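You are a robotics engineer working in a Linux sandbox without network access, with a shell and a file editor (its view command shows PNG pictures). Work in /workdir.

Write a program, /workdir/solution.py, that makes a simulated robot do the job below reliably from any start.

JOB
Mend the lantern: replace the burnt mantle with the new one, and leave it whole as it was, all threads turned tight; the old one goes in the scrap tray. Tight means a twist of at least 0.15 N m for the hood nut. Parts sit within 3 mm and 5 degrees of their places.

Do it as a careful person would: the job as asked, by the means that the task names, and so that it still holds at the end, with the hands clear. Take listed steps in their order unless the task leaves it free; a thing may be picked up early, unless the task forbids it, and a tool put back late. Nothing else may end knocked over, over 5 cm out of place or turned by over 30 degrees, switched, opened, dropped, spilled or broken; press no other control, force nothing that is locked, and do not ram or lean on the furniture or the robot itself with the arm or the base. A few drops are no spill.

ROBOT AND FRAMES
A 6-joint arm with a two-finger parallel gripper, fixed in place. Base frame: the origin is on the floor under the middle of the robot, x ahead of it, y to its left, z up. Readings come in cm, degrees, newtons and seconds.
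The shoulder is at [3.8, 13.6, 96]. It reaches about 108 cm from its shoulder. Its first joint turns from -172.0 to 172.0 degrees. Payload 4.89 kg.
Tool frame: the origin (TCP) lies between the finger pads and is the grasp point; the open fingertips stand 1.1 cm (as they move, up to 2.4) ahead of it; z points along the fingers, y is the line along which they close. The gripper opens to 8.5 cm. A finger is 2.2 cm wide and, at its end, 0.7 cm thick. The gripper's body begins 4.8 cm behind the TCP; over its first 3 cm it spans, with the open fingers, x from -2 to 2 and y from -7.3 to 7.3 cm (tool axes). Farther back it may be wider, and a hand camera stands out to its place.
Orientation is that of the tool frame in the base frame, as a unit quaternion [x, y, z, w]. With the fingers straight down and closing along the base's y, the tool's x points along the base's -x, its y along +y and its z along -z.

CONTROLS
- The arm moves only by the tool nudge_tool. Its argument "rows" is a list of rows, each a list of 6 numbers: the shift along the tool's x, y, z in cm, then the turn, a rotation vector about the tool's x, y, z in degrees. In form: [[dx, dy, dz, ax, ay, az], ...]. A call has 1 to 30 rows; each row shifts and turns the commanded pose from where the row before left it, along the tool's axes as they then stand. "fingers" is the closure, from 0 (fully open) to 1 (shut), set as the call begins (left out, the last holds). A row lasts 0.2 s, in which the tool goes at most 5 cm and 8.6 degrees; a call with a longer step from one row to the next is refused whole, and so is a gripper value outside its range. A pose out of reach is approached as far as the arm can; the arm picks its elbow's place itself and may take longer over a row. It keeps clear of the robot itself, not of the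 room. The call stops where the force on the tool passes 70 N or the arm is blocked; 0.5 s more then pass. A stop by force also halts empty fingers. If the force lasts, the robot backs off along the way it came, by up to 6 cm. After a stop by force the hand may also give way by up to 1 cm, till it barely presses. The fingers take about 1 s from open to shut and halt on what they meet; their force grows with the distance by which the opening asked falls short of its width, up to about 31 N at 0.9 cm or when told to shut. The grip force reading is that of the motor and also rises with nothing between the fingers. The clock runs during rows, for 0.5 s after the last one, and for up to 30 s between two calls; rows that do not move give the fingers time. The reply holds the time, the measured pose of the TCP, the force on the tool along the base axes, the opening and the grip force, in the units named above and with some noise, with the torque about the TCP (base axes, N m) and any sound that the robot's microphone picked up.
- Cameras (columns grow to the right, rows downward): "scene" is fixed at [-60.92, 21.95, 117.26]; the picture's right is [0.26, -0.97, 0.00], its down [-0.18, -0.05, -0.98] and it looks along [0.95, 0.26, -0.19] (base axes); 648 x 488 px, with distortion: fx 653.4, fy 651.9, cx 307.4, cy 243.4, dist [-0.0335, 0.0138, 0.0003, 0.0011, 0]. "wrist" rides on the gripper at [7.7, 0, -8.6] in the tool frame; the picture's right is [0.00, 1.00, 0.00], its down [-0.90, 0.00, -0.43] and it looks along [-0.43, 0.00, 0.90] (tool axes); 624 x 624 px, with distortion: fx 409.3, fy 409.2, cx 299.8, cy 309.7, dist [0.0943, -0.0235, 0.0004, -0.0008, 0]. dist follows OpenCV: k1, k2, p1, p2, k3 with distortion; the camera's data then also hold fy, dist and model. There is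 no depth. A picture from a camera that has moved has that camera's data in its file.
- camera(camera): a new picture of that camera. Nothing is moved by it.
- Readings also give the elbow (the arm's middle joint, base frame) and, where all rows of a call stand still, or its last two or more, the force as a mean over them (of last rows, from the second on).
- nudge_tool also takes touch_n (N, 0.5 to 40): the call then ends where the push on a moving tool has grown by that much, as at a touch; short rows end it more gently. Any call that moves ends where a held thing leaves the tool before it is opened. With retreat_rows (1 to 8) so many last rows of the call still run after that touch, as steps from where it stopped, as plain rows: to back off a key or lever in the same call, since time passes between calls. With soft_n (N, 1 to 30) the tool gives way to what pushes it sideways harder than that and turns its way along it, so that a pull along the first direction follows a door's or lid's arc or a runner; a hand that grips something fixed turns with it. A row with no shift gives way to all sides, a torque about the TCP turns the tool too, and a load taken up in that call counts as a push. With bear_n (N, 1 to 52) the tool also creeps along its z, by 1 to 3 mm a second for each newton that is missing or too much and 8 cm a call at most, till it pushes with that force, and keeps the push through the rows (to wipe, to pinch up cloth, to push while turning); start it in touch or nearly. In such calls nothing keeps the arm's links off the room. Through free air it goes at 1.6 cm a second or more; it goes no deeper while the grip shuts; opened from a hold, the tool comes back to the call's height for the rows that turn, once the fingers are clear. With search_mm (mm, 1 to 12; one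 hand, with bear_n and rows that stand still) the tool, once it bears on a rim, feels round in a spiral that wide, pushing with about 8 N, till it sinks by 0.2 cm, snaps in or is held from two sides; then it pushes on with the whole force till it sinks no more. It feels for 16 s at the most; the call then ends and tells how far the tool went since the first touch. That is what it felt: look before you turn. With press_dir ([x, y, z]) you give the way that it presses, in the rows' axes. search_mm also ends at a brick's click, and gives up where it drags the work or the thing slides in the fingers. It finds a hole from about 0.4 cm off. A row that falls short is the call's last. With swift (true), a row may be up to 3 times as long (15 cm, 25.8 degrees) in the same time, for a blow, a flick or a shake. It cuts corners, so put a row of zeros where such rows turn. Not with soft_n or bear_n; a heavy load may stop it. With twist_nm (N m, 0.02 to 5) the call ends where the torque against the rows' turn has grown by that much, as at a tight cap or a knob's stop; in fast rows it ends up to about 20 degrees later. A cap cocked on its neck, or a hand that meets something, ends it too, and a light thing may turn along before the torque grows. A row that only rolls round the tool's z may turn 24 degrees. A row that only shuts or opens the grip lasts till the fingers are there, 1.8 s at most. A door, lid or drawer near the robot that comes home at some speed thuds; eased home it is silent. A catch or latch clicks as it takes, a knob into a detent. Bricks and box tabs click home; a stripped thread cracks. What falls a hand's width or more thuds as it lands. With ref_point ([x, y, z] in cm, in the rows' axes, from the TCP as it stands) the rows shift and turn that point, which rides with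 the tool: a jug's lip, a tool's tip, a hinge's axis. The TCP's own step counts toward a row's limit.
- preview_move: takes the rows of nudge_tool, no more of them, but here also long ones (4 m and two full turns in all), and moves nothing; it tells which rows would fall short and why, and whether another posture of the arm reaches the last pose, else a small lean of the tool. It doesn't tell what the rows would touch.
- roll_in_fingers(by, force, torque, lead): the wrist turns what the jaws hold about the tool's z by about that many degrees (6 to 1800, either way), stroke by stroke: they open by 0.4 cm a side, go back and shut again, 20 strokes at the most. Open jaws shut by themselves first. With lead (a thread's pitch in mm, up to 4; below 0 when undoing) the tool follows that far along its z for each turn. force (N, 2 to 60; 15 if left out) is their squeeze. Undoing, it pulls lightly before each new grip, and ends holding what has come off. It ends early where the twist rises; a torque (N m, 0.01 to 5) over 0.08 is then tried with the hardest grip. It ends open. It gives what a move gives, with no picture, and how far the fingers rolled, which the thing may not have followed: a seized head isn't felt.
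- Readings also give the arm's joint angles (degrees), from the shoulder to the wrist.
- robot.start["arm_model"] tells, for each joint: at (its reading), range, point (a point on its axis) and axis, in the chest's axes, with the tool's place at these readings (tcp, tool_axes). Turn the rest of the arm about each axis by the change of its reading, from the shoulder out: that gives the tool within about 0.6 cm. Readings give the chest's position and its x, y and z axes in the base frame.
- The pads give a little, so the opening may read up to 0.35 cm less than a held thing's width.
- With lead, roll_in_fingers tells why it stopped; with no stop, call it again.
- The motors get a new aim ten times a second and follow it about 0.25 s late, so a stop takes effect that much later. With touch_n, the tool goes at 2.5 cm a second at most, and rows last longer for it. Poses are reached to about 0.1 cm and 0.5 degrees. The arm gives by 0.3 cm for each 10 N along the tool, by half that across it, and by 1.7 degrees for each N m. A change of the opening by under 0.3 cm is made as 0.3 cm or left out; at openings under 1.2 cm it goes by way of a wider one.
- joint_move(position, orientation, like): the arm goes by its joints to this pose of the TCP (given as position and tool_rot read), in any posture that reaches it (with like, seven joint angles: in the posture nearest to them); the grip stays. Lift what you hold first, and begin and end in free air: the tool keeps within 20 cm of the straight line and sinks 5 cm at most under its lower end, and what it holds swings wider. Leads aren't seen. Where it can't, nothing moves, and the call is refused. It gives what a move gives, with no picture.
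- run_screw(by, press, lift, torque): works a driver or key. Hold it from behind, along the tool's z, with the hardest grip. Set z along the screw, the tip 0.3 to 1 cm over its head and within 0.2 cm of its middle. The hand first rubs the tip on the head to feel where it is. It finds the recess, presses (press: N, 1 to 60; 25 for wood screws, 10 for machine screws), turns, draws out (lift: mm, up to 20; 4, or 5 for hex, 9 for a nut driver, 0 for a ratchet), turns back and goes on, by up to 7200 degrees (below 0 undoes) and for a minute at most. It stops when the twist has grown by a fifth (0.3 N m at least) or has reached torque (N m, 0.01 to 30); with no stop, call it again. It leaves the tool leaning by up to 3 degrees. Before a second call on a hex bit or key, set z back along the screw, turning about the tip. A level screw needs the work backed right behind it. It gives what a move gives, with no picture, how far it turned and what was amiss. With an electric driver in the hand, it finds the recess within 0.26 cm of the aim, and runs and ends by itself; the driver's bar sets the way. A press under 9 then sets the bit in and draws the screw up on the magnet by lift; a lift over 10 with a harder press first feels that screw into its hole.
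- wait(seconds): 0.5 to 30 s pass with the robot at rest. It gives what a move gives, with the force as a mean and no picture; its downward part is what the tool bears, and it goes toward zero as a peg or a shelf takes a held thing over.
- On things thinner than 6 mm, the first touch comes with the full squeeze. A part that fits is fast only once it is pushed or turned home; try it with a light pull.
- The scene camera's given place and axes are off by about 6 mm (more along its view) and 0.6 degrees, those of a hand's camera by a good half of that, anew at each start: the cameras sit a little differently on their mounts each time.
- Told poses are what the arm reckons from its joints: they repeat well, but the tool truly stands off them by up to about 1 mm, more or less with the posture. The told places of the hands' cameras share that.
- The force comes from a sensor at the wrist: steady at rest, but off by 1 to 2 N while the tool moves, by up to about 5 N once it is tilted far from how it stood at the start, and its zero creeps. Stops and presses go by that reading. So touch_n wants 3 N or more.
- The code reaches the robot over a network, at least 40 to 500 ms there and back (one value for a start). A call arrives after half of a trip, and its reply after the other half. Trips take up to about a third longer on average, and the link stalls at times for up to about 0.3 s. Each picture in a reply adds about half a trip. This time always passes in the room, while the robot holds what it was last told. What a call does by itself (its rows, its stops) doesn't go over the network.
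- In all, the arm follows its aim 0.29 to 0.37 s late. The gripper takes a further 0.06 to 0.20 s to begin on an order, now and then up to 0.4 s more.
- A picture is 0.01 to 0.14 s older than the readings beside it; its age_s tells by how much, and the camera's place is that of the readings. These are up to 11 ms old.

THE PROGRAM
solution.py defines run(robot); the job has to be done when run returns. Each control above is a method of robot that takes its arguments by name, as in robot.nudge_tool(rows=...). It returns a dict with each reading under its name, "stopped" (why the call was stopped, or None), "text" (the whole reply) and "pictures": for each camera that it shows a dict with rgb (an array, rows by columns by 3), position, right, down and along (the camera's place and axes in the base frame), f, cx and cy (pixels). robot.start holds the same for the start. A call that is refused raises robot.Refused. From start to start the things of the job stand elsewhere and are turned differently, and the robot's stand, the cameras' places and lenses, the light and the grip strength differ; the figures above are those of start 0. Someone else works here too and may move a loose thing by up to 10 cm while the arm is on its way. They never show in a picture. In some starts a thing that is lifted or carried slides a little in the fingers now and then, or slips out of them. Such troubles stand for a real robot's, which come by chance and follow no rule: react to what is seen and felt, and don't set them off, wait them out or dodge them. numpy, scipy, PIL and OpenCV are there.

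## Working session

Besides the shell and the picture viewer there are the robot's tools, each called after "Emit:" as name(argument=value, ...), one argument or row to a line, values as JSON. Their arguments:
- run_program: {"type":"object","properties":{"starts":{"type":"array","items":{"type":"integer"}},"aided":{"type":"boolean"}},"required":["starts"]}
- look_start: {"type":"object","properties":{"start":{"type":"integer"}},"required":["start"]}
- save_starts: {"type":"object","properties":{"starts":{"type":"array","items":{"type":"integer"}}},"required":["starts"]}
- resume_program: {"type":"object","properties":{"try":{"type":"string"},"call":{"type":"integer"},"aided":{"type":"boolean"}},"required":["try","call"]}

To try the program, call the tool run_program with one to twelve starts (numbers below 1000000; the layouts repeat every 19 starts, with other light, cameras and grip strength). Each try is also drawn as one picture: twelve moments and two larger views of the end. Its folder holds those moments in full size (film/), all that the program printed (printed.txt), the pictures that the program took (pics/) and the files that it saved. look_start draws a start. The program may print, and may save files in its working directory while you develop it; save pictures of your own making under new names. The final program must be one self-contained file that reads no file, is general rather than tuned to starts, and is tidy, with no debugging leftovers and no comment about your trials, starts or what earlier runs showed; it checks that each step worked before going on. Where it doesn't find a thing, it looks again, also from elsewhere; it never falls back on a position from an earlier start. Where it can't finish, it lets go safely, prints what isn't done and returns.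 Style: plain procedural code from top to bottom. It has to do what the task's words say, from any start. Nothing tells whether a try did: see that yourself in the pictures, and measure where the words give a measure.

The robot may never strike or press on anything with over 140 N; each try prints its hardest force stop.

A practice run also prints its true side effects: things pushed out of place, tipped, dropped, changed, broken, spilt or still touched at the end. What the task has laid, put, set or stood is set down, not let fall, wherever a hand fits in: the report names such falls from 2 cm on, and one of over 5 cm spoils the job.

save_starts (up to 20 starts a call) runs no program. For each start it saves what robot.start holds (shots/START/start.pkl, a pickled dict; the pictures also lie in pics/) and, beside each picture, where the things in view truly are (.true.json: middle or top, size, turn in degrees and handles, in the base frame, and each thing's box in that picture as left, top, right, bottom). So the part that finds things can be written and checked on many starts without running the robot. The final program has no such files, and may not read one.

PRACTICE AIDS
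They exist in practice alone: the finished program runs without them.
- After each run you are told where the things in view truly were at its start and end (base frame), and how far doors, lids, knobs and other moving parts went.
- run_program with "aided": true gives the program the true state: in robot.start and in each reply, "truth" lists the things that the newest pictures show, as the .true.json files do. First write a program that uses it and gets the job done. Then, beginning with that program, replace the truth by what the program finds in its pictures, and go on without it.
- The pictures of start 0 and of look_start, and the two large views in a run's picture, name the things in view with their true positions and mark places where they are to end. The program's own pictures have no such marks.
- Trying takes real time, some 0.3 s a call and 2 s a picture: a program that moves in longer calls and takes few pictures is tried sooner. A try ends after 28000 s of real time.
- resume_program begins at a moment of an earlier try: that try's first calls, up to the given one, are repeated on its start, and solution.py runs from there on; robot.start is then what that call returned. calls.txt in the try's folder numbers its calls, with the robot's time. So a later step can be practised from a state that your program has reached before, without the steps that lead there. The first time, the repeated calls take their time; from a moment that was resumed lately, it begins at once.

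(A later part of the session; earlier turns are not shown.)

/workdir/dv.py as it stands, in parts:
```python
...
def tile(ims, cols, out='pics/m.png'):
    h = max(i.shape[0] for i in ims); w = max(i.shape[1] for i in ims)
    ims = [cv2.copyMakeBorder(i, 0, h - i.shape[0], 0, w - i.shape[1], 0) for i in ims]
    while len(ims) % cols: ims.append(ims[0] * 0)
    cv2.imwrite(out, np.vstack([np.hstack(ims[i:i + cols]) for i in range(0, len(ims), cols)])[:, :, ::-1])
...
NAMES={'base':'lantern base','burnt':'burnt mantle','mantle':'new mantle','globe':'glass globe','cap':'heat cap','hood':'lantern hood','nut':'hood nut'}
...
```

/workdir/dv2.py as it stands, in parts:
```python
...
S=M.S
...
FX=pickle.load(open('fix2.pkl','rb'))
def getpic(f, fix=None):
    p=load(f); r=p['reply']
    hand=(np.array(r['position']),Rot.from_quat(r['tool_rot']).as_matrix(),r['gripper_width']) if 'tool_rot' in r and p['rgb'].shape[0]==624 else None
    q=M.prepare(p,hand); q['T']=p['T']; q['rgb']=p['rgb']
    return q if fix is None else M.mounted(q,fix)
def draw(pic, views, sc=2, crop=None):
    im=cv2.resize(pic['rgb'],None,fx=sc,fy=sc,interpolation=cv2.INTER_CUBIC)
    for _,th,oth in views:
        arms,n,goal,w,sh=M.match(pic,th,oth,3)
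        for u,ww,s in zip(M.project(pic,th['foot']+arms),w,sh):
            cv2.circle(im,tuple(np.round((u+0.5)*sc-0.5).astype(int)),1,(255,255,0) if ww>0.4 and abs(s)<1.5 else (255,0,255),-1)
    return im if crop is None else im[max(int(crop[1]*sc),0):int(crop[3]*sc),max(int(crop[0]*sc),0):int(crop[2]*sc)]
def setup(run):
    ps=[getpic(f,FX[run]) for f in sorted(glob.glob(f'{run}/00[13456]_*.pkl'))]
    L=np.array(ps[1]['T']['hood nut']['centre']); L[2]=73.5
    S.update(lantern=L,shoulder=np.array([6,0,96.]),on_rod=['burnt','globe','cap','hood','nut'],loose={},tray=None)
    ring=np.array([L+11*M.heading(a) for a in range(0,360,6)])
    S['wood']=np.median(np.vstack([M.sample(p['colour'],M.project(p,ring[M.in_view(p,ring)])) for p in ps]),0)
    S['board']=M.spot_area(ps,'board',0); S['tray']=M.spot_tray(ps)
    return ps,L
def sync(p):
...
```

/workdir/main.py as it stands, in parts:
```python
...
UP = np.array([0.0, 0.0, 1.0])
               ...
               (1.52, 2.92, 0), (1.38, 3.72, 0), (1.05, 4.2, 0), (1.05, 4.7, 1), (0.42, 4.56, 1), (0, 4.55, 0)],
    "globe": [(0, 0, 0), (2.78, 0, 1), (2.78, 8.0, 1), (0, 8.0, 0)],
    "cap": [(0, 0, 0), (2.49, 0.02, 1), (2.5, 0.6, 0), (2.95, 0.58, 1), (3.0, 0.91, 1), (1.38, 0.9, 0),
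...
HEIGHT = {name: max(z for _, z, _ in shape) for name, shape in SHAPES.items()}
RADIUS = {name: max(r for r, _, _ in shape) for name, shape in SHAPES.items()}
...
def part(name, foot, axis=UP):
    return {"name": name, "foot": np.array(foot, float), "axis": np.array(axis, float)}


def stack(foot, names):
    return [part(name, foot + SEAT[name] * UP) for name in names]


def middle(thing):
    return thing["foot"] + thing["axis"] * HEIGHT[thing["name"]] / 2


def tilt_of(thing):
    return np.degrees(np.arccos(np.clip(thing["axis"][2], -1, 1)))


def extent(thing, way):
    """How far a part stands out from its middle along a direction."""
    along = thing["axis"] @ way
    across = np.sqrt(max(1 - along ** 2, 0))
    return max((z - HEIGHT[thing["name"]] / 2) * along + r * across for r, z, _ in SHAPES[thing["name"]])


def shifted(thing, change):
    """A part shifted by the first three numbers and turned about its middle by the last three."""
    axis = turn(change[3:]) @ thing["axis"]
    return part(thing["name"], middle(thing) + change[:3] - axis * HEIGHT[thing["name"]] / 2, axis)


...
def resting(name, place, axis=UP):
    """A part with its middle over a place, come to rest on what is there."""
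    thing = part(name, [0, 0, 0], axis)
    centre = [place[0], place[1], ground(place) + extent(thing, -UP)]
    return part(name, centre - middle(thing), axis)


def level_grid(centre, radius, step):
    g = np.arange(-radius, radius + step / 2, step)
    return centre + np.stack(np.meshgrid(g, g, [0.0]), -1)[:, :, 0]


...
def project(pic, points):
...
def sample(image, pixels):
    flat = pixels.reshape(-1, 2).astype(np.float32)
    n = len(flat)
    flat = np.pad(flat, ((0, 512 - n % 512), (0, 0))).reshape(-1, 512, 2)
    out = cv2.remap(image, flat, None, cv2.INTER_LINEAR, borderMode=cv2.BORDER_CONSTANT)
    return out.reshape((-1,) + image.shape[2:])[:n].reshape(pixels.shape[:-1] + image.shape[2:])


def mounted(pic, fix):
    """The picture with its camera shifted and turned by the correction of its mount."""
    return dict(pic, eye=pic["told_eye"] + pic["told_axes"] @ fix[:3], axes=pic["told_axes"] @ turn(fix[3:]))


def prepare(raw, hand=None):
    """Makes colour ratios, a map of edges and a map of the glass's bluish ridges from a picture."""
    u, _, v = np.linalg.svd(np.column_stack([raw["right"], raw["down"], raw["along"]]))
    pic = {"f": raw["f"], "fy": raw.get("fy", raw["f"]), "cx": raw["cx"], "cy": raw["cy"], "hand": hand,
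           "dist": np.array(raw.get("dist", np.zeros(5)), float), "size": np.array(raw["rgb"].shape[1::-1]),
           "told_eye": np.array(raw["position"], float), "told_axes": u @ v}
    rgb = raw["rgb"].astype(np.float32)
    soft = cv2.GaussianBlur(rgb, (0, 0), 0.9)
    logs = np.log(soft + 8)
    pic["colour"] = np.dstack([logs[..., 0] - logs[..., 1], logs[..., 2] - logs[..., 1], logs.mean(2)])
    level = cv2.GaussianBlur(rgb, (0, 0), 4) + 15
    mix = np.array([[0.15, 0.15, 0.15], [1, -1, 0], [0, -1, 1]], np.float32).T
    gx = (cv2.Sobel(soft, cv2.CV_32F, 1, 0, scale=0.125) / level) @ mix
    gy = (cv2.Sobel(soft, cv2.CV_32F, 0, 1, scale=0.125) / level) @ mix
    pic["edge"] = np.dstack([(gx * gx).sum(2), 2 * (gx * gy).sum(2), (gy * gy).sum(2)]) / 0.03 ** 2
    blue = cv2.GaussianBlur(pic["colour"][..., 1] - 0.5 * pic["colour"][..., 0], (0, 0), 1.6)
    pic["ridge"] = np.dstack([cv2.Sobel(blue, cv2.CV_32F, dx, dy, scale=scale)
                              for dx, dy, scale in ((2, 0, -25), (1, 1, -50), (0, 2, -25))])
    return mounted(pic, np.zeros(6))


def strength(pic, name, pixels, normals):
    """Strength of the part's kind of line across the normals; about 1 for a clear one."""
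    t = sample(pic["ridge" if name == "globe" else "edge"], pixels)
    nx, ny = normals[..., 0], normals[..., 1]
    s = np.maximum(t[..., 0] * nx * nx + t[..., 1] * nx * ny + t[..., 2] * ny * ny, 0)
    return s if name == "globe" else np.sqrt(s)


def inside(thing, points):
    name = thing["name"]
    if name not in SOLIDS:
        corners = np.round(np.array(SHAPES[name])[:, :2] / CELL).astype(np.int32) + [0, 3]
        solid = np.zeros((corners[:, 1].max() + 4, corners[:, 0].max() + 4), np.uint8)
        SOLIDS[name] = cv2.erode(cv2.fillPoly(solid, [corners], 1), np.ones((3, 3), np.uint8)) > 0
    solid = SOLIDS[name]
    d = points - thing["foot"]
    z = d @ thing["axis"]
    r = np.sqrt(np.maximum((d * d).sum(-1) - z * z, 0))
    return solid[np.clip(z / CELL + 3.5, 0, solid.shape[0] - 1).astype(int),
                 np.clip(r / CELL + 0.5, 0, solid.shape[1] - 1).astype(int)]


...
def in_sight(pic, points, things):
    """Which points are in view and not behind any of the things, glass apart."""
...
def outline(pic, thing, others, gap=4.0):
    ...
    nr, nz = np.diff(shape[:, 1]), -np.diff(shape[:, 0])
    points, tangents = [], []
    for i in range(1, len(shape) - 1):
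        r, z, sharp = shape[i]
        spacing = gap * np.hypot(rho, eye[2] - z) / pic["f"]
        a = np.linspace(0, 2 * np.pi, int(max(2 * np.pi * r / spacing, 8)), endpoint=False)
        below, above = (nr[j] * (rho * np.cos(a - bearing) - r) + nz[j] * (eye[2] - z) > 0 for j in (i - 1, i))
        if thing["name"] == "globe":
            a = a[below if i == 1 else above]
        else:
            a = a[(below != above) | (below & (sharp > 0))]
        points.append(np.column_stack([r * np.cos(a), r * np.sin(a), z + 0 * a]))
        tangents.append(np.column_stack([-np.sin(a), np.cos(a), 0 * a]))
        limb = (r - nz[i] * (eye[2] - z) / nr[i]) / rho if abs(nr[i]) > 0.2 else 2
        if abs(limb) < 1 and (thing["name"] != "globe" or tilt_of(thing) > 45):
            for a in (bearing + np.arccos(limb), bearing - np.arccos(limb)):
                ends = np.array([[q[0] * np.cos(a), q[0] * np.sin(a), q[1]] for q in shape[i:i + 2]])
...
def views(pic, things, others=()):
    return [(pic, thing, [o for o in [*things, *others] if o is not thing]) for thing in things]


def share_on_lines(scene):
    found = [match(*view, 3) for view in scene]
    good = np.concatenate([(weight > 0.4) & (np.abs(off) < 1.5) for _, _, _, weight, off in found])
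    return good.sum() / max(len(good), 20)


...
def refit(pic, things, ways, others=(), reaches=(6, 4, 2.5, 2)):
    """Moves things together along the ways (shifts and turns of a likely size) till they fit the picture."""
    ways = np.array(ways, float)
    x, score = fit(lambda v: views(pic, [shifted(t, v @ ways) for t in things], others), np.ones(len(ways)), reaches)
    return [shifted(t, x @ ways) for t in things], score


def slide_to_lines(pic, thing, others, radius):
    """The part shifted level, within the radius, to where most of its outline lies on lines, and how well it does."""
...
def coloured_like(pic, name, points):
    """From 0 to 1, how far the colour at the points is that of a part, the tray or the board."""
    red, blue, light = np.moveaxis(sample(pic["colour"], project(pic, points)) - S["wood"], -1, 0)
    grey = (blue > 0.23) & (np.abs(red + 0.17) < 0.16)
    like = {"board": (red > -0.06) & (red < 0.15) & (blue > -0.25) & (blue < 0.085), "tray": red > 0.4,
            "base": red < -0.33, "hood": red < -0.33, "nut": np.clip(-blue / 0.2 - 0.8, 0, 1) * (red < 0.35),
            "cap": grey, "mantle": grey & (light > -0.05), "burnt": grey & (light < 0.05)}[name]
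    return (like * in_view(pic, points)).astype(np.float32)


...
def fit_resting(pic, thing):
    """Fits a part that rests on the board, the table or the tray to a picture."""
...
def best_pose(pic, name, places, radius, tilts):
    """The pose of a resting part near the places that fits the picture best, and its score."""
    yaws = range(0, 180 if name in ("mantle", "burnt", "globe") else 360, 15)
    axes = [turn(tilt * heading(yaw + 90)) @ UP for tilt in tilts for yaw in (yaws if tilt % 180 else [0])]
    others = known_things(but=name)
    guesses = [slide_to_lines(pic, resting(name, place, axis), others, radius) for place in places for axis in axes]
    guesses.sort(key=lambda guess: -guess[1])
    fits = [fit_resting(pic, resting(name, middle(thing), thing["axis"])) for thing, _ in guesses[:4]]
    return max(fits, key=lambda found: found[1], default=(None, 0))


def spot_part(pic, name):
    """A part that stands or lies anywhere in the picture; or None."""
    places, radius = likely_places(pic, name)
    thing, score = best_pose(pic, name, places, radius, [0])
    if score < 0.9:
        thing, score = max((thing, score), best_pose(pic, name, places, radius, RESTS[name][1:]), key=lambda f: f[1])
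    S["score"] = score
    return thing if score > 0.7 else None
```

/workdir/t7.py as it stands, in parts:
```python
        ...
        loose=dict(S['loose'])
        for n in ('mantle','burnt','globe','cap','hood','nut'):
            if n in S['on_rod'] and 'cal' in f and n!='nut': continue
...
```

View /workdir/pics/m.png

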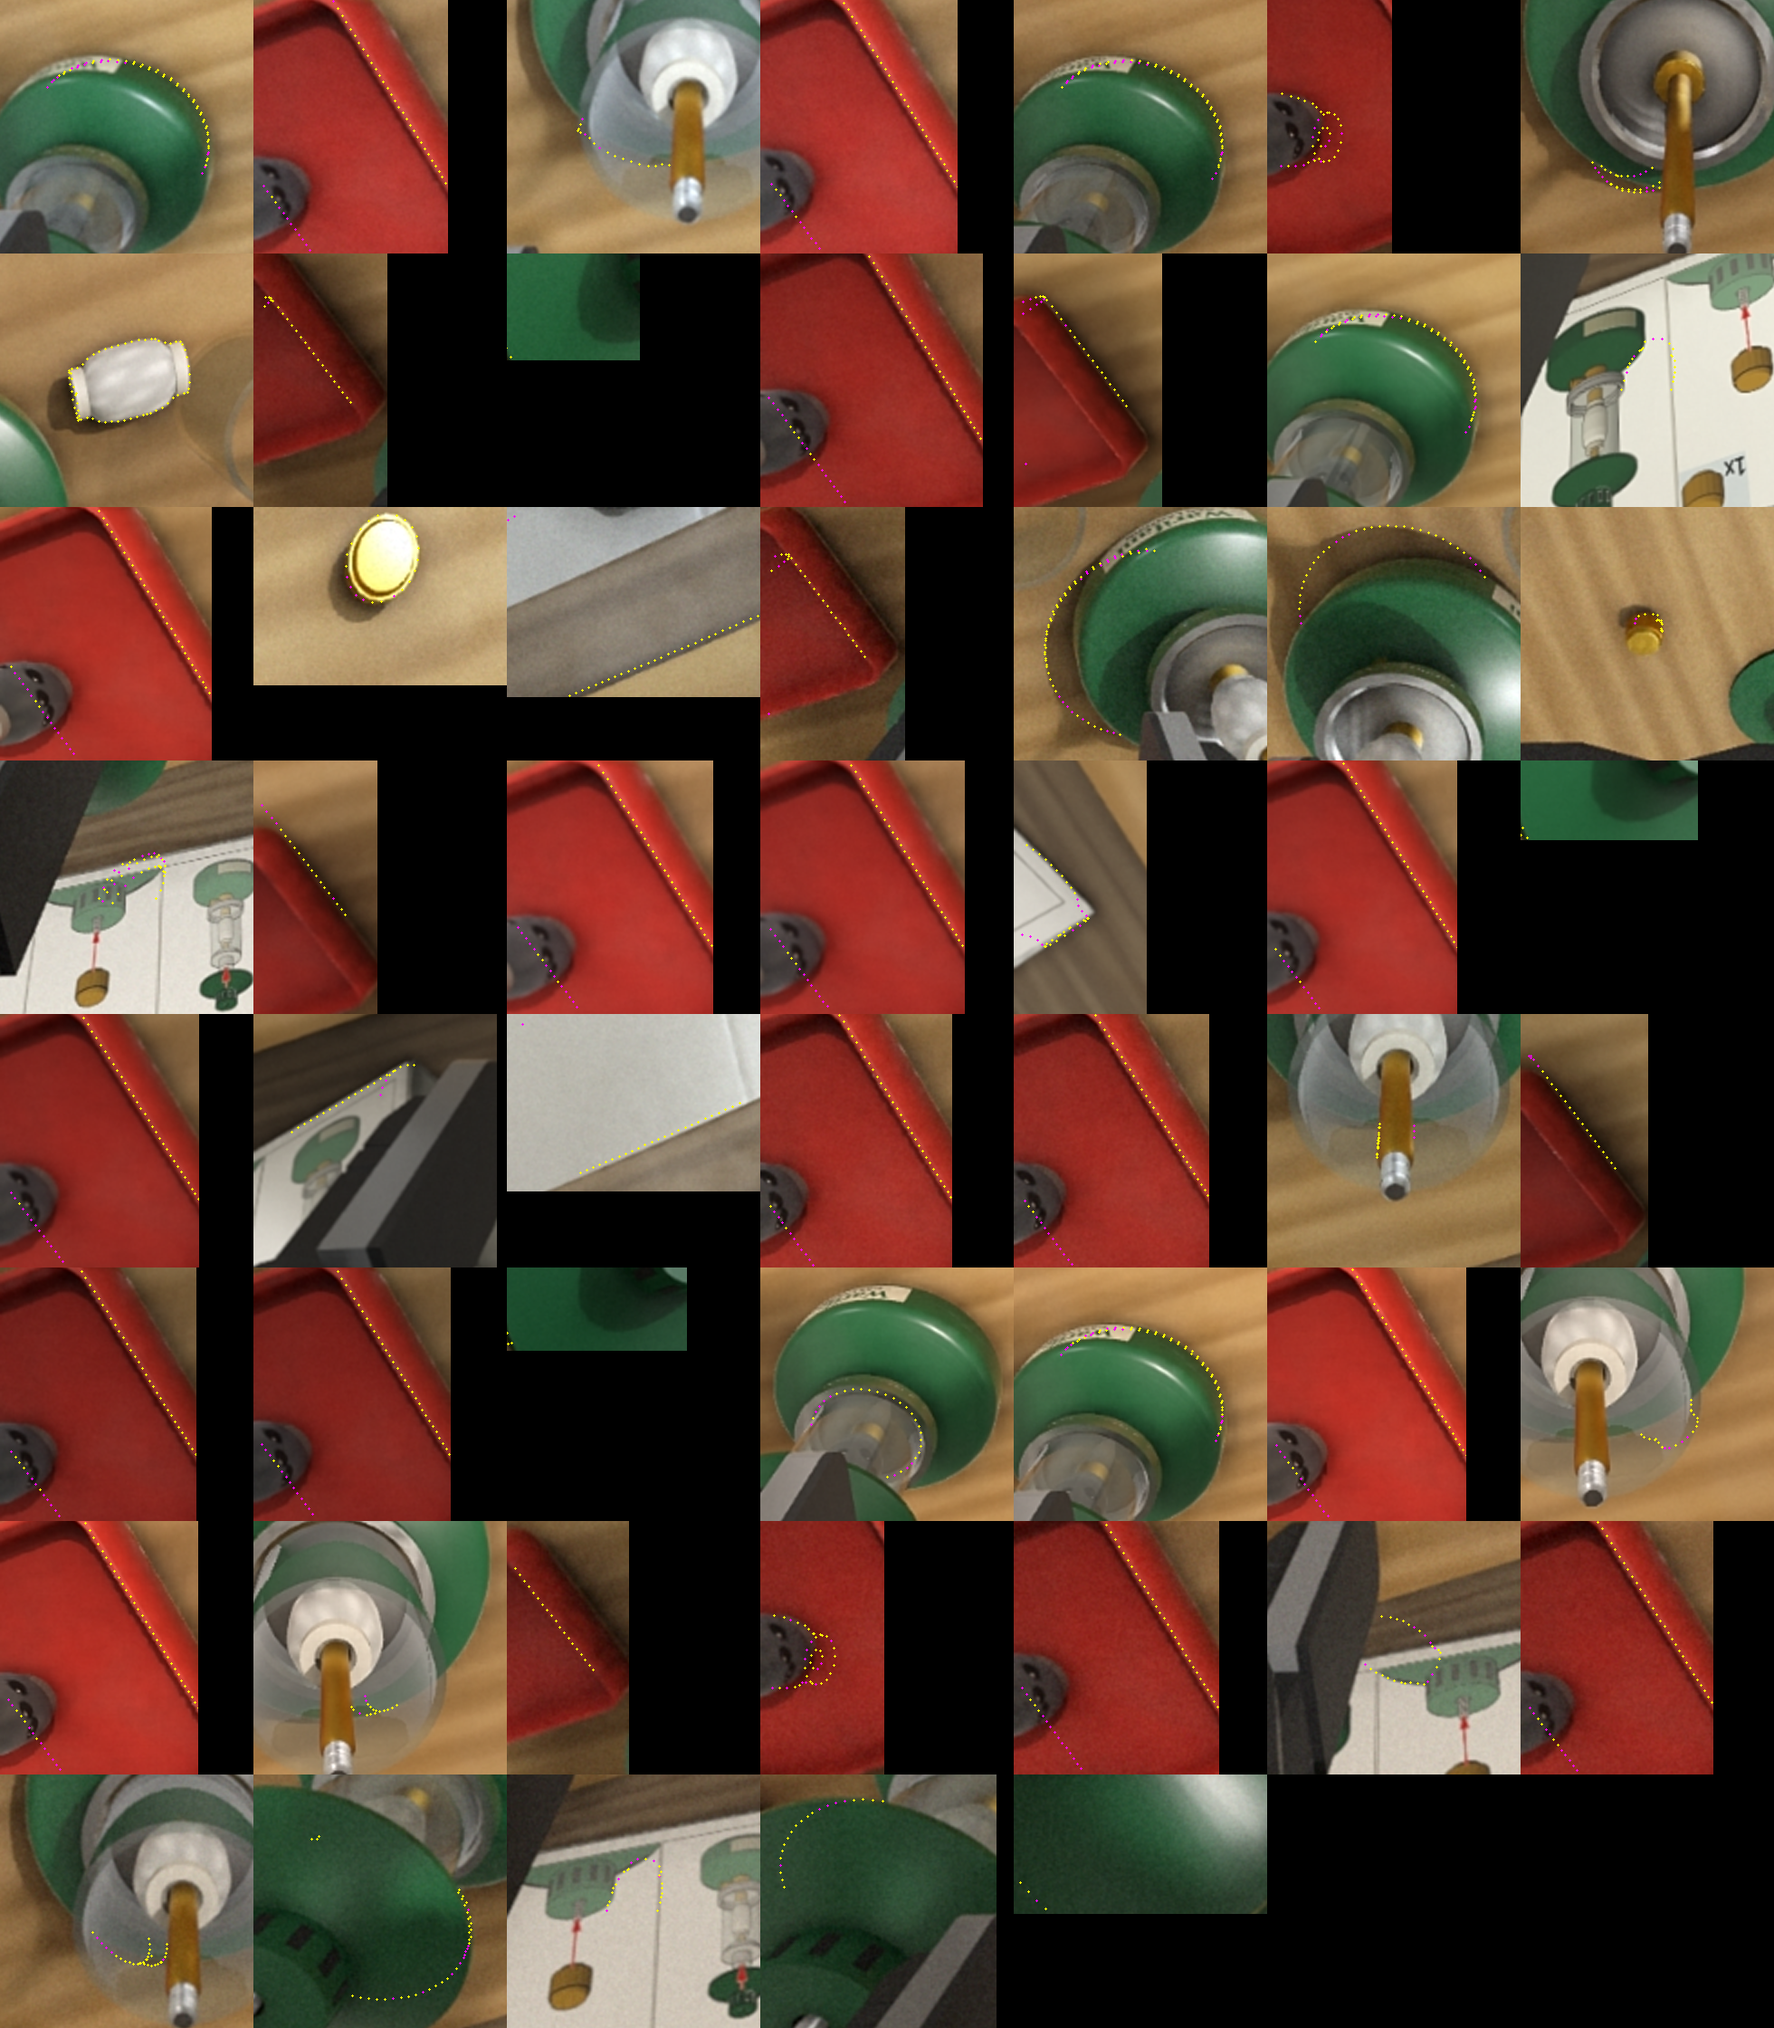

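```bash
cd /workdir && python3 - <<'EOF'
s=open('main.py').read()
old=s[s.index('    blue = cv2.GaussianBlur(pic["colour"][..., 1]'):s.index('    return mounted(pic, np.zeros(6))')]
s=s.replace(old,'    pic["blue"] = cv2.GaussianBlur(pic["colour"][..., 1] - 0.5 * pic["colour"][..., 0], (0, 0), 1.2)\n')
s=s.replace("a map of edges and a map of the glass's bluish ridges from a picture","a map of edges and a map of the glass's bluish tint from a picture")
old=s[s.index('def strength('):s.index('def inside(')]
s=s.replace(old,'''def strength(pic, name, pixels, normals):
    """Strength of an edge across the normals, or for glass of a thin bluish line; about 1 for a clear one."""
    if name == "globe":
        sides = np.maximum(sample(pic["blue"], pixels - 5 * normals), sample(pic["blue"], pixels + 5 * normals))
        return np.maximum(sample(pic["blue"], pixels) - sides, 0) / 0.045
    t, nx, ny = sample(pic["edge"], pixels), normals[..., 0], normals[..., 1]
    return np.sqrt(np.maximum(t[..., 0] * nx * nx + t[..., 1] * nx * ny + t[..., 2] * ny * ny, 0))


''')
s=s.replace('''"base": red < -0.33, "hood": red < -0.33, "nut": np.clip(-blue / 0.2 - 0.8, 0, 1) * (red < 0.35),
            "cap": grey,''','''"base": red < -0.33, "hood": red < -0.33,
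            "nut": ((blue < -0.27) & (red < 0.35)) | ((light > 0.35) & (red < -0.1) & (blue < 0.2)),
            "cap": grey,''')
old=s[s.index('    guesses = [slide_to_lines(pic, resting'):s.index('def spot_part(')]
s=s.replace(old,'''    guesses = [slide_to_lines(pic, resting(name, place, axis), others, radius) for place in places for axis in axes]
    fits = []
    for thing, _ in sorted(guesses, key=lambda guess: -guess[1]):
        body = level_grid(middle(thing), 0.7 * RADIUS[name], 0.35 * RADIUS[name]).reshape(-1, 3)
        if len(fits) < 4 and in_sight(pic, np.vstack([body, body + extent(thing, UP) * UP]), others).mean() > 0.75:
            fits.append(fit_resting(pic, resting(name, middle(thing), thing["axis"])))
    return max(fits, key=lambda found: found[1], default=(None, 0))


''')
open('main.py','w').write(s)
EOF
export OMP_NUM_THREADS=1; (python3 t7.py 0 > /tmp/o0 2>&1 & python3 t7.py 1 > /tmp/o1 2>&1; wait); grep -v time /tmp/o0; grep -v "^(" /tmp/o1
```

```text
start0/031_mantle_target globe false 0.73 (array([17.3, -6.6,  3.2]), 90)
start0/043_cap_target globe false 0.77 (array([17.3, -6.6,  3.2]), 90)
start0/043_cap_target nut ok 0.76 (array([-10. ,  -9.7,   1.2]), 90)
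start3/037_lost mantle ok 1.0 (array([-10.3,  -2.7,   1.5]), 90)
start1/031_mantle_target nut false 0.73 (array([15.1, 29.5, -0.3]), 90)
start1/043_cap_target nut false 0.72 (array([14. , 29.4, -0.3]), 90)
start5/031_mantle_target mantle false 0.81 (array([15.2, 24. ,  0. ]), 90)
start5/043_lost burnt false 0.8 (array([22.9, -5.2,  1.9]), 90)
start7/031_mantle_target burnt false 0.71 (array([21.9, -4.1,  1.9]), 90)
start7/043_cap_target burnt false 0.71 (array([4.9, 5.8, 1.5]), 90)
('burnt', 'false') 3 [0.71 0.71 0.71 0.79 0.8 ]
('burnt', 'none') 21 [0.   0.3  0.58 0.64 0.67]
('burnt', 'ok') 1 [0.76 0.76 0.76 0.76 0.76]
('cap', 'none') 16 [0.34 0.43 0.49 0.58 0.63]
('cap', 'ok') 9 [0.82 0.9  0.97 1.   1.  ]
('globe', 'false') 2 [0.73 0.73 0.75 0.76 0.77]
('globe', 'none') 17 [0.3  0.39 0.5  0.67 0.68]
('globe', 'ok') 6 [0.95 0.96 0.98 1.   1.  ]
('hood', 'none') 21 [0.   0.   0.   0.45 0.54]
('hood', 'ok') 4 [0.94 0.94 0.97 1.   1.  ]
('mantle', 'false') 1 [0.81 0.81 0.81 0.81 0.81]
('mantle', 'none') 19 [0.34 0.46 0.51 0.64 0.69]
('mantle', 'ok') 19 [0.91 0.92 0.94 0.97 1.  ]
('nut', 'false') 2 [0.72 0.72 0.72 0.73 0.73]
('nut', 'none') 26 [0.   0.   0.   0.   0.69]
('nut', 'ok') 11 [0.76 0.83 0.95 1.   1.  ]
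start11/043_cap_target globe false 0.73 (array([17.2, -6.5,  3.2]), 90)
start8/031_mantle_target globe false 0.74 (array([17.2, -6.3,  3.2]), 90)
start8/031_mantle_target nut ok 0.89 (array([-10. ,  -9.9,   1.2]), 90)
start10/031_mantle_target nut false 0.74 (array([-9.3, -9.7,  0.8]), 180)
start13/031_mantle_target globe false 0.73 (array([17.2, -6.6,  3.2]), 90)
start13/043_cap_target globe false 0.73 (array([17.2, -6.6,  3.2]), 90)
start13/043_cap_target nut ok 0.88 (array([-10. , -10.1,   1.2]), 90)
start4/031_mantle_target mantle miss 0.66 None
start4/031_mantle_target nut ok 0.87 (array([-9.9, -9.9,  1.2]), 90)
start4/043_cap_target globe false 0.75 (array([17.2, -6.6,  3.2]), 90)
start4/043_cap_target nut ok 0.88 (array([ -9.9, -10.1,   1.2]), 90)
start6/031_mantle_target globe false 0.73 (array([17.3, -6.6,  3.2]), 90)
start9/031_mantle_target globe false 0.73 (array([17.2, -6.3,  3.2]), 90)
start9/043_cap_target mantle false 0.75 (array([15.3, 19.8,  0. ]), 90)
start9/043_cap_target burnt false 0.71 (array([5.3, 4.9, 1.5]), 90)
```

```bash
cd /workdir && cat > t8.py <<'EOF'
from dv2 import *
ORDER=['mantle','globe','cap','hood','nut']
stat={}
def add(k,*v): stat.setdefault(k,[]).append(np.hstack(v))
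for run in sorted(glob.glob('runs/01[23]_*')):
    ps,L=setup(run)
    for i,n in enumerate(ORDER):
        for tag in ('over','placed'):
            fs=glob.glob(f'{run}/*_{n}_{tag}.pkl')
            if not fs: continue
            p=getpic(fs[0],FX[run]); T=p['T']
            if NAMES[n] not in T or 'lantern base' not in T: continue
            L=np.r_[T['lantern base']['centre'][:2],73.5]; c=np.array(T[NAMES[n]]['centre'])
            th=M.part(n,c-[0,0,M.HEIGHT[n]/2])
            st=M.stack(L,['base']+ORDER[:i])
            if tag=='over':
                if c[2]<90: continue
                R=p['hand'][1]
                ways=[np.r_[0.3*R[:,0],0,0,0],np.r_[0.1*R[:,1],0,0,0],np.r_[0.4*R[:,2],0,0,0],np.r_[0,0,0,2*R[:,1]]]
                (g,),s=M.refit(p,[th],ways,[],(6,4,2.5,2)); add((n,'hand'),R.T@(g['foot']-th['foot']),np.degrees(np.cross(th['axis'],g['axis'])@R[:,1]),s)
                (g,),s=M.refit(p,[th],ways[:3],[],(6,4,2.5,2)); add((n,'hand3'),R.T@(g['foot']-th['foot']),s)
                add((n,'slid'),M.share_on_lines(M.views(p,[M.shifted(th,np.array([0,0,.45,0,0,0]))])))
                g,s=M.refit(p,st[:1],np.eye(2,6)*0.5,st[1:]+[th]); add((n,'base'),R.T@(g[0]['foot']-L),s)
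            else:
                R=p['hand'][1]
                g,s=M.refit(p,st[:1],np.eye(2,6)*0.5,st[1:]+[th]); add((n,'base2'),R.T@(g[0]['foot']-L),s)
                seat=M.stack(g[0]['foot'],[n])[0]
                (h,),s=M.refit(p,[seat],np.diag([.2,.2,.3,2,2,0])[:5],st); add((n,'seat'),R.T@(h['foot']-seat['foot']),M.tilt_of(h),s,M.share_on_lines(M.views(p,[seat],st)))
        fs=glob.glob(f'{run}/*_{n}_before.pkl')
        if fs:
            p=getpic(fs[0],FX[run]); sync(p)
            if n in S['loose']:
                th=S['loose'][n]; g,s=M.best_pose(p,n,[M.middle(th)+[.5,-.4,0]],1.5,[0]); add((n,'hover'),p['hand'][1].T@(g['foot']-th['foot']),s)
for k in sorted(stat):
    a=np.array(stat[k]); print(k,len(a),'mean',a.mean(0),'sd',a.std(0),'min',a[:,-1].min().round(2))
EOF
OMP_NUM_THREADS=1 python3 t8.py
```

```text
('cap', 'base') 9 mean [-0.01 -0.   -0.    0.85] sd [0.02 0.02 0.   0.01] min 0.83
('cap', 'base2') 9 mean [-0.    0.    0.    0.94] sd [0.02 0.01 0.   0.01] min 0.92
('cap', 'hand') 9 mean [-0.05  0.02  0.03  0.07  0.8 ] sd [0.03 0.02 0.03 0.07 0.02] min 0.78
('cap', 'hand3') 9 mean [-0.05  0.02  0.04  0.8 ] sd [0.04 0.02 0.03 0.02] min 0.77
('cap', 'hover') 11 mean [-0.01  0.   -0.    0.95] sd [0.04 0.03 0.   0.02] min 0.91
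('cap', 'seat') 9 mean [ 0.01  0.02 -0.02  0.59  0.92  0.79] sd [0.04 0.04 0.02 0.14 0.02 0.09] min 0.62
('cap', 'slid') 9 mean [0.36] sd [0.09] min 0.23
('globe', 'base') 11 mean [-0.   -0.01  0.    0.94] sd [0.01 0.02 0.   0.01] min 0.91
('globe', 'base2') 11 mean [-0.   -0.    0.    0.86] sd [0.01 0.02 0.   0.01] min 0.84
('globe', 'hand') 11 mean [-0.16  0.02  0.02 -0.77  0.47] sd [0.31 0.03 0.06 1.79 0.07] min 0.38
('globe', 'hand3') 11 mean [-0.05  0.02  0.04  0.45] sd [0.05 0.04 0.05 0.06] min 0.36
('globe', 'hover') 12 mean [ 0.   -0.    0.    0.74] sd [0.02 0.03 0.   0.11] min 0.58
('globe', 'seat') 11 mean [ 0.11 -0.01  0.28  1.59  0.12  0.05] sd [0.13 0.09 0.3  1.28 0.05 0.03] min 0.0
('globe', 'slid') 11 mean [0.07] sd [0.02] min 0.05
('hood', 'base') 8 mean [-0.    0.01  0.    0.95] sd [0.01 0.01 0.   0.02] min 0.92
('hood', 'base2') 8 mean [ 0.    0.   -0.    0.95] sd [0.01 0.01 0.   0.03] min 0.9
('hood', 'hand') 8 mean [-0.01  0.02 -0.01 -0.12  0.9 ] sd [0.02 0.03 0.04 0.15 0.02] min 0.88
('hood', 'hand3') 8 mean [-0.01  0.02 -0.01  0.91] sd [0.02 0.03 0.04 0.02] min 0.89
('hood', 'hover') 9 mean [-0.03 -0.   -0.    0.95] sd [0.03 0.02 0.   0.01] min 0.94
('hood', 'seat') 8 mean [-0.05  0.01 -0.01  0.12  0.91  0.83] sd [0.01 0.03 0.01 0.03 0.02 0.04] min 0.78
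('hood', 'slid') 8 mean [0.36] sd [0.06] min 0.29
('mantle', 'base') 12 mean [0.   0.   0.   0.98] sd [0.02 0.01 0.   0.01] min 0.97
('mantle', 'base2') 12 mean [ 0.   -0.   -0.    0.95] sd [0.01 0.02 0.   0.01] min 0.92
('mantle', 'hand') 12 mean [ 0.03 -0.    0.    0.46  0.84] sd [0.03 0.04 0.06 0.3  0.04] min 0.77
('mantle', 'hand3') 12 mean [ 0.03 -0.   -0.04  0.84] sd [0.04 0.04 0.05 0.05] min 0.74
('mantle', 'hover') 14 mean [-0.02 -0.01 -0.    0.96] sd [0.01 0.01 0.   0.02] min 0.91
('mantle', 'seat') 12 mean [ 0.    0.01 -0.13  0.37  0.85  0.8 ] sd [0.04 0.03 0.05 0.24 0.02 0.09] min 0.6
('mantle', 'slid') 12 mean [0.25] sd [0.04] min 0.19
('nut', 'base') 7 mean [-0.01  0.01 -0.    0.97] sd [0.02 0.01 0.   0.03] min 0.93
('nut', 'hand') 7 mean [0.02 0.01 0.01 0.78 0.99] sd [0.03 0.04 0.03 0.31 0.04] min 0.9
('nut', 'hand3') 7 mean [0.01 0.01 0.01 0.98] sd [0.03 0.04 0.03 0.04] min 0.9
('nut', 'hover') 8 mean [ 0.01 -0.01  0.    0.91] sd [0.03 0.04 0.   0.04] min 0.85
('nut', 'slid') 7 mean [0.4] sd [0.06] min 0.3
```

```bash
cd /workdir && cat > t9.py <<'EOF'
from dv2 import *
ims=[]
for run,tag in (('runs/013_start13','globe_placed'),('runs/013_start6','globe_placed'),('runs/013_start7','globe_on'),('runs/013_start13','globe_before'),('runs/013_start13','globe_over')):
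    p=getpic(glob.glob(f'{run}/*_{tag}.pkl')[0],FX[run]); c=np.array(p['T']['glass globe']['centre']); th=M.part('globe',c-[0,0,4])
    u=M.project(p,c+[0,0,2]); cr=(u[0]-95,u[1]-110,u[0]+95,u[1]+110) if 'over' not in tag else (200,250,390,470)
    a=draw(p,M.views(p,[th]),2,cr); b=draw(p,[],2,cr)
    q=dict(p,rgb=np.dstack([np.clip(255+(p['blue']-0.1)*330,0,255)]*3).astype(np.uint8)); ims+=[b,a,draw(q,[],2,cr)]
tile(ims[0::3]+ims[1::3]+ims[2::3],5)
EOF
python3 t9.py
```

```text
(no output)
```

View /workdir/pics/m.png

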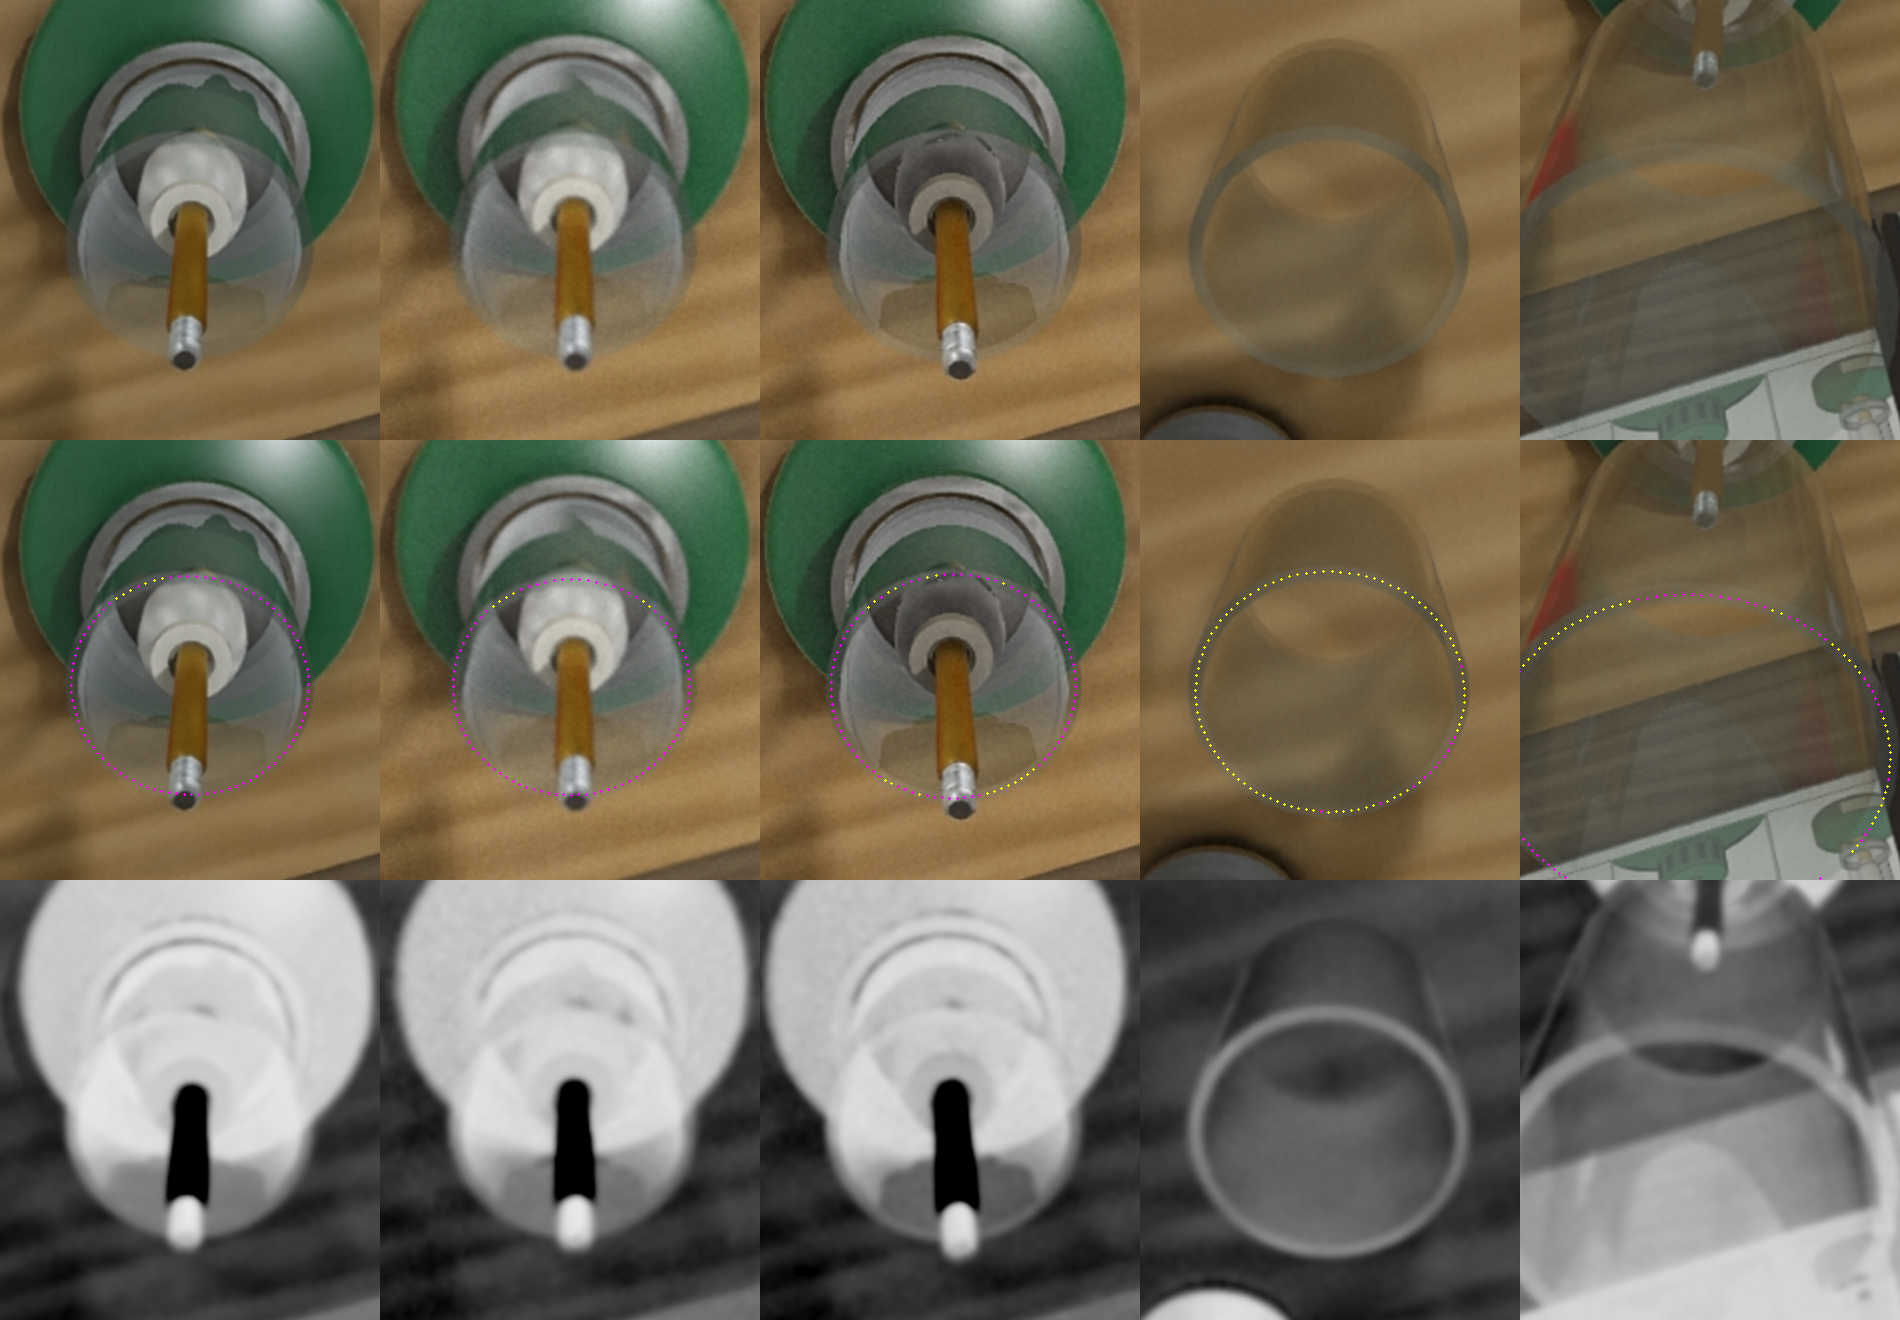

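```bash
cd /workdir && cp main.py main_ridge.py && python3 - <<'EOF'
s=open('main.py').read()
s=s.replace('"globe": [(0, 0, 0), (2.78, 0, 1), (2.78, 8.0, 1), (0, 8.0, 0)],','"globe": [(0, 0, 0), (2.66, 0, 1), (2.9, 0, 1), (2.9, 8.0, 1), (2.66, 8.0, 1), (0, 8.0, 0)],')
s=s.replace('a = a[below if i == 1 else above]','a = a[below if z == 0 else above]')
old=s[s.index('def strength('):s.index('def inside(')]
s=s.replace(old,'''def strength(pic, name, pixels, normals):
    """Strength of an edge across the normals; about 1 for a clear one. The edges of glass are fainter."""
    t, nx, ny = sample(pic["edge"], pixels), normals[..., 0], normals[..., 1]
    edge = np.sqrt(np.maximum(t[..., 0] * nx * nx + t[..., 1] * nx * ny + t[..., 2] * ny * ny, 0))
    return edge * (1.5 if name == "globe" else 1.0)


''')
open('main.py','w').write(s)
EOF
sed -i "s/^for k in sorted(stat):$/for k in [k for k in sorted(stat) if k[0]=='globe']:/" t8.py; sed "s/for n in ('mantle','burnt','globe','cap','hood','nut')/for n in ('globe',)/" t7.py > t7g.py; export OMP_NUM_THREADS=1; (python3 t8.py > /tmp/o2 2>&1 &  python3 t7g.py 0 > /tmp/o0 2>&1; wait); cat /tmp/o2 /tmp/o0
```

```text
('globe', 'base') 11 mean [-0.   -0.01  0.    0.94] sd [0.01 0.02 0.   0.01] min 0.91
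('globe', 'base2') 11 mean [-0.   -0.    0.    0.86] sd [0.01 0.02 0.   0.01] min 0.84
('globe', 'hand') 11 mean [-0.2   0.01  0.1  -0.68  0.72] sd [0.07 0.03 0.05 0.33 0.03] min 0.65
('globe', 'hand3') 11 mean [-0.08  0.01  0.05  0.71] sd [0.05 0.03 0.03 0.05] min 0.61
('globe', 'hover') 12 mean [-0.   -0.   -0.    0.95] sd [0.02 0.03 0.   0.03] min 0.87
('globe', 'seat') 11 mean [-0.12  0.02  0.09  0.45  0.87  0.72] sd [0.05 0.03 0.03 0.14 0.03 0.13] min 0.47
('globe', 'slid') 11 mean [0.29] sd [0.05] min 0.21
start0/031_mantle_target globe false 0.75 (array([15.9, -6.6,  3.3]), 90)
start0/043_cap_target globe false 0.75 (array([-11.7,  19. ,   1.4]), 90)
start3/002_over globe false 0.77 (array([-40.8, -12.5,   1.4]), 90)
start1/002_over globe false 0.74 (array([17.4,  0.7,  2.9]), 90)
start1/031_mantle_target globe false 0.78 (array([-11.6,  18.9,   1.4]), 90)
start1/043_cap_target globe false 0.95 (array([-11.2,  19. ,   1.4]), 90)
start12/031_mantle_target globe false 1.0 (array([-8.7, 19. ,  1.4]), 90)
start12/043_cap_target globe false 1.0 (array([-9.4, 19. ,  1.4]), 90)
start14/002_over globe false 0.85 (array([-39.8, -12.6,   1.4]), 90)
start14/031_mantle_target globe false 0.88 (array([-8.3, 19. ,  1.4]), 90)
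start14/035_lost globe false 1.0 (array([-26.1,  18.9,   1.4]), 90)
start14/037_lost globe false 0.89 (array([-15.3, -22.6,   1.4]), 90)
start5/002_over globe false 0.85 (array([15.5, -2.9,  3.3]), 90)
start7/002_over globe false 0.71 (array([16.5,  1.6,  2.9]), 90)
('globe', 'false') 14 [0.71 0.74 0.85 1.   1.  ]
('globe', 'none') 5 [0.62 0.64 0.67 0.69 0.7 ]
('globe', 'ok') 6 [0.97 0.97 0.99 1.   1.  ]
('globe', 'time') 25 [0.54 0.59 5.51 6.5  6.84]
```

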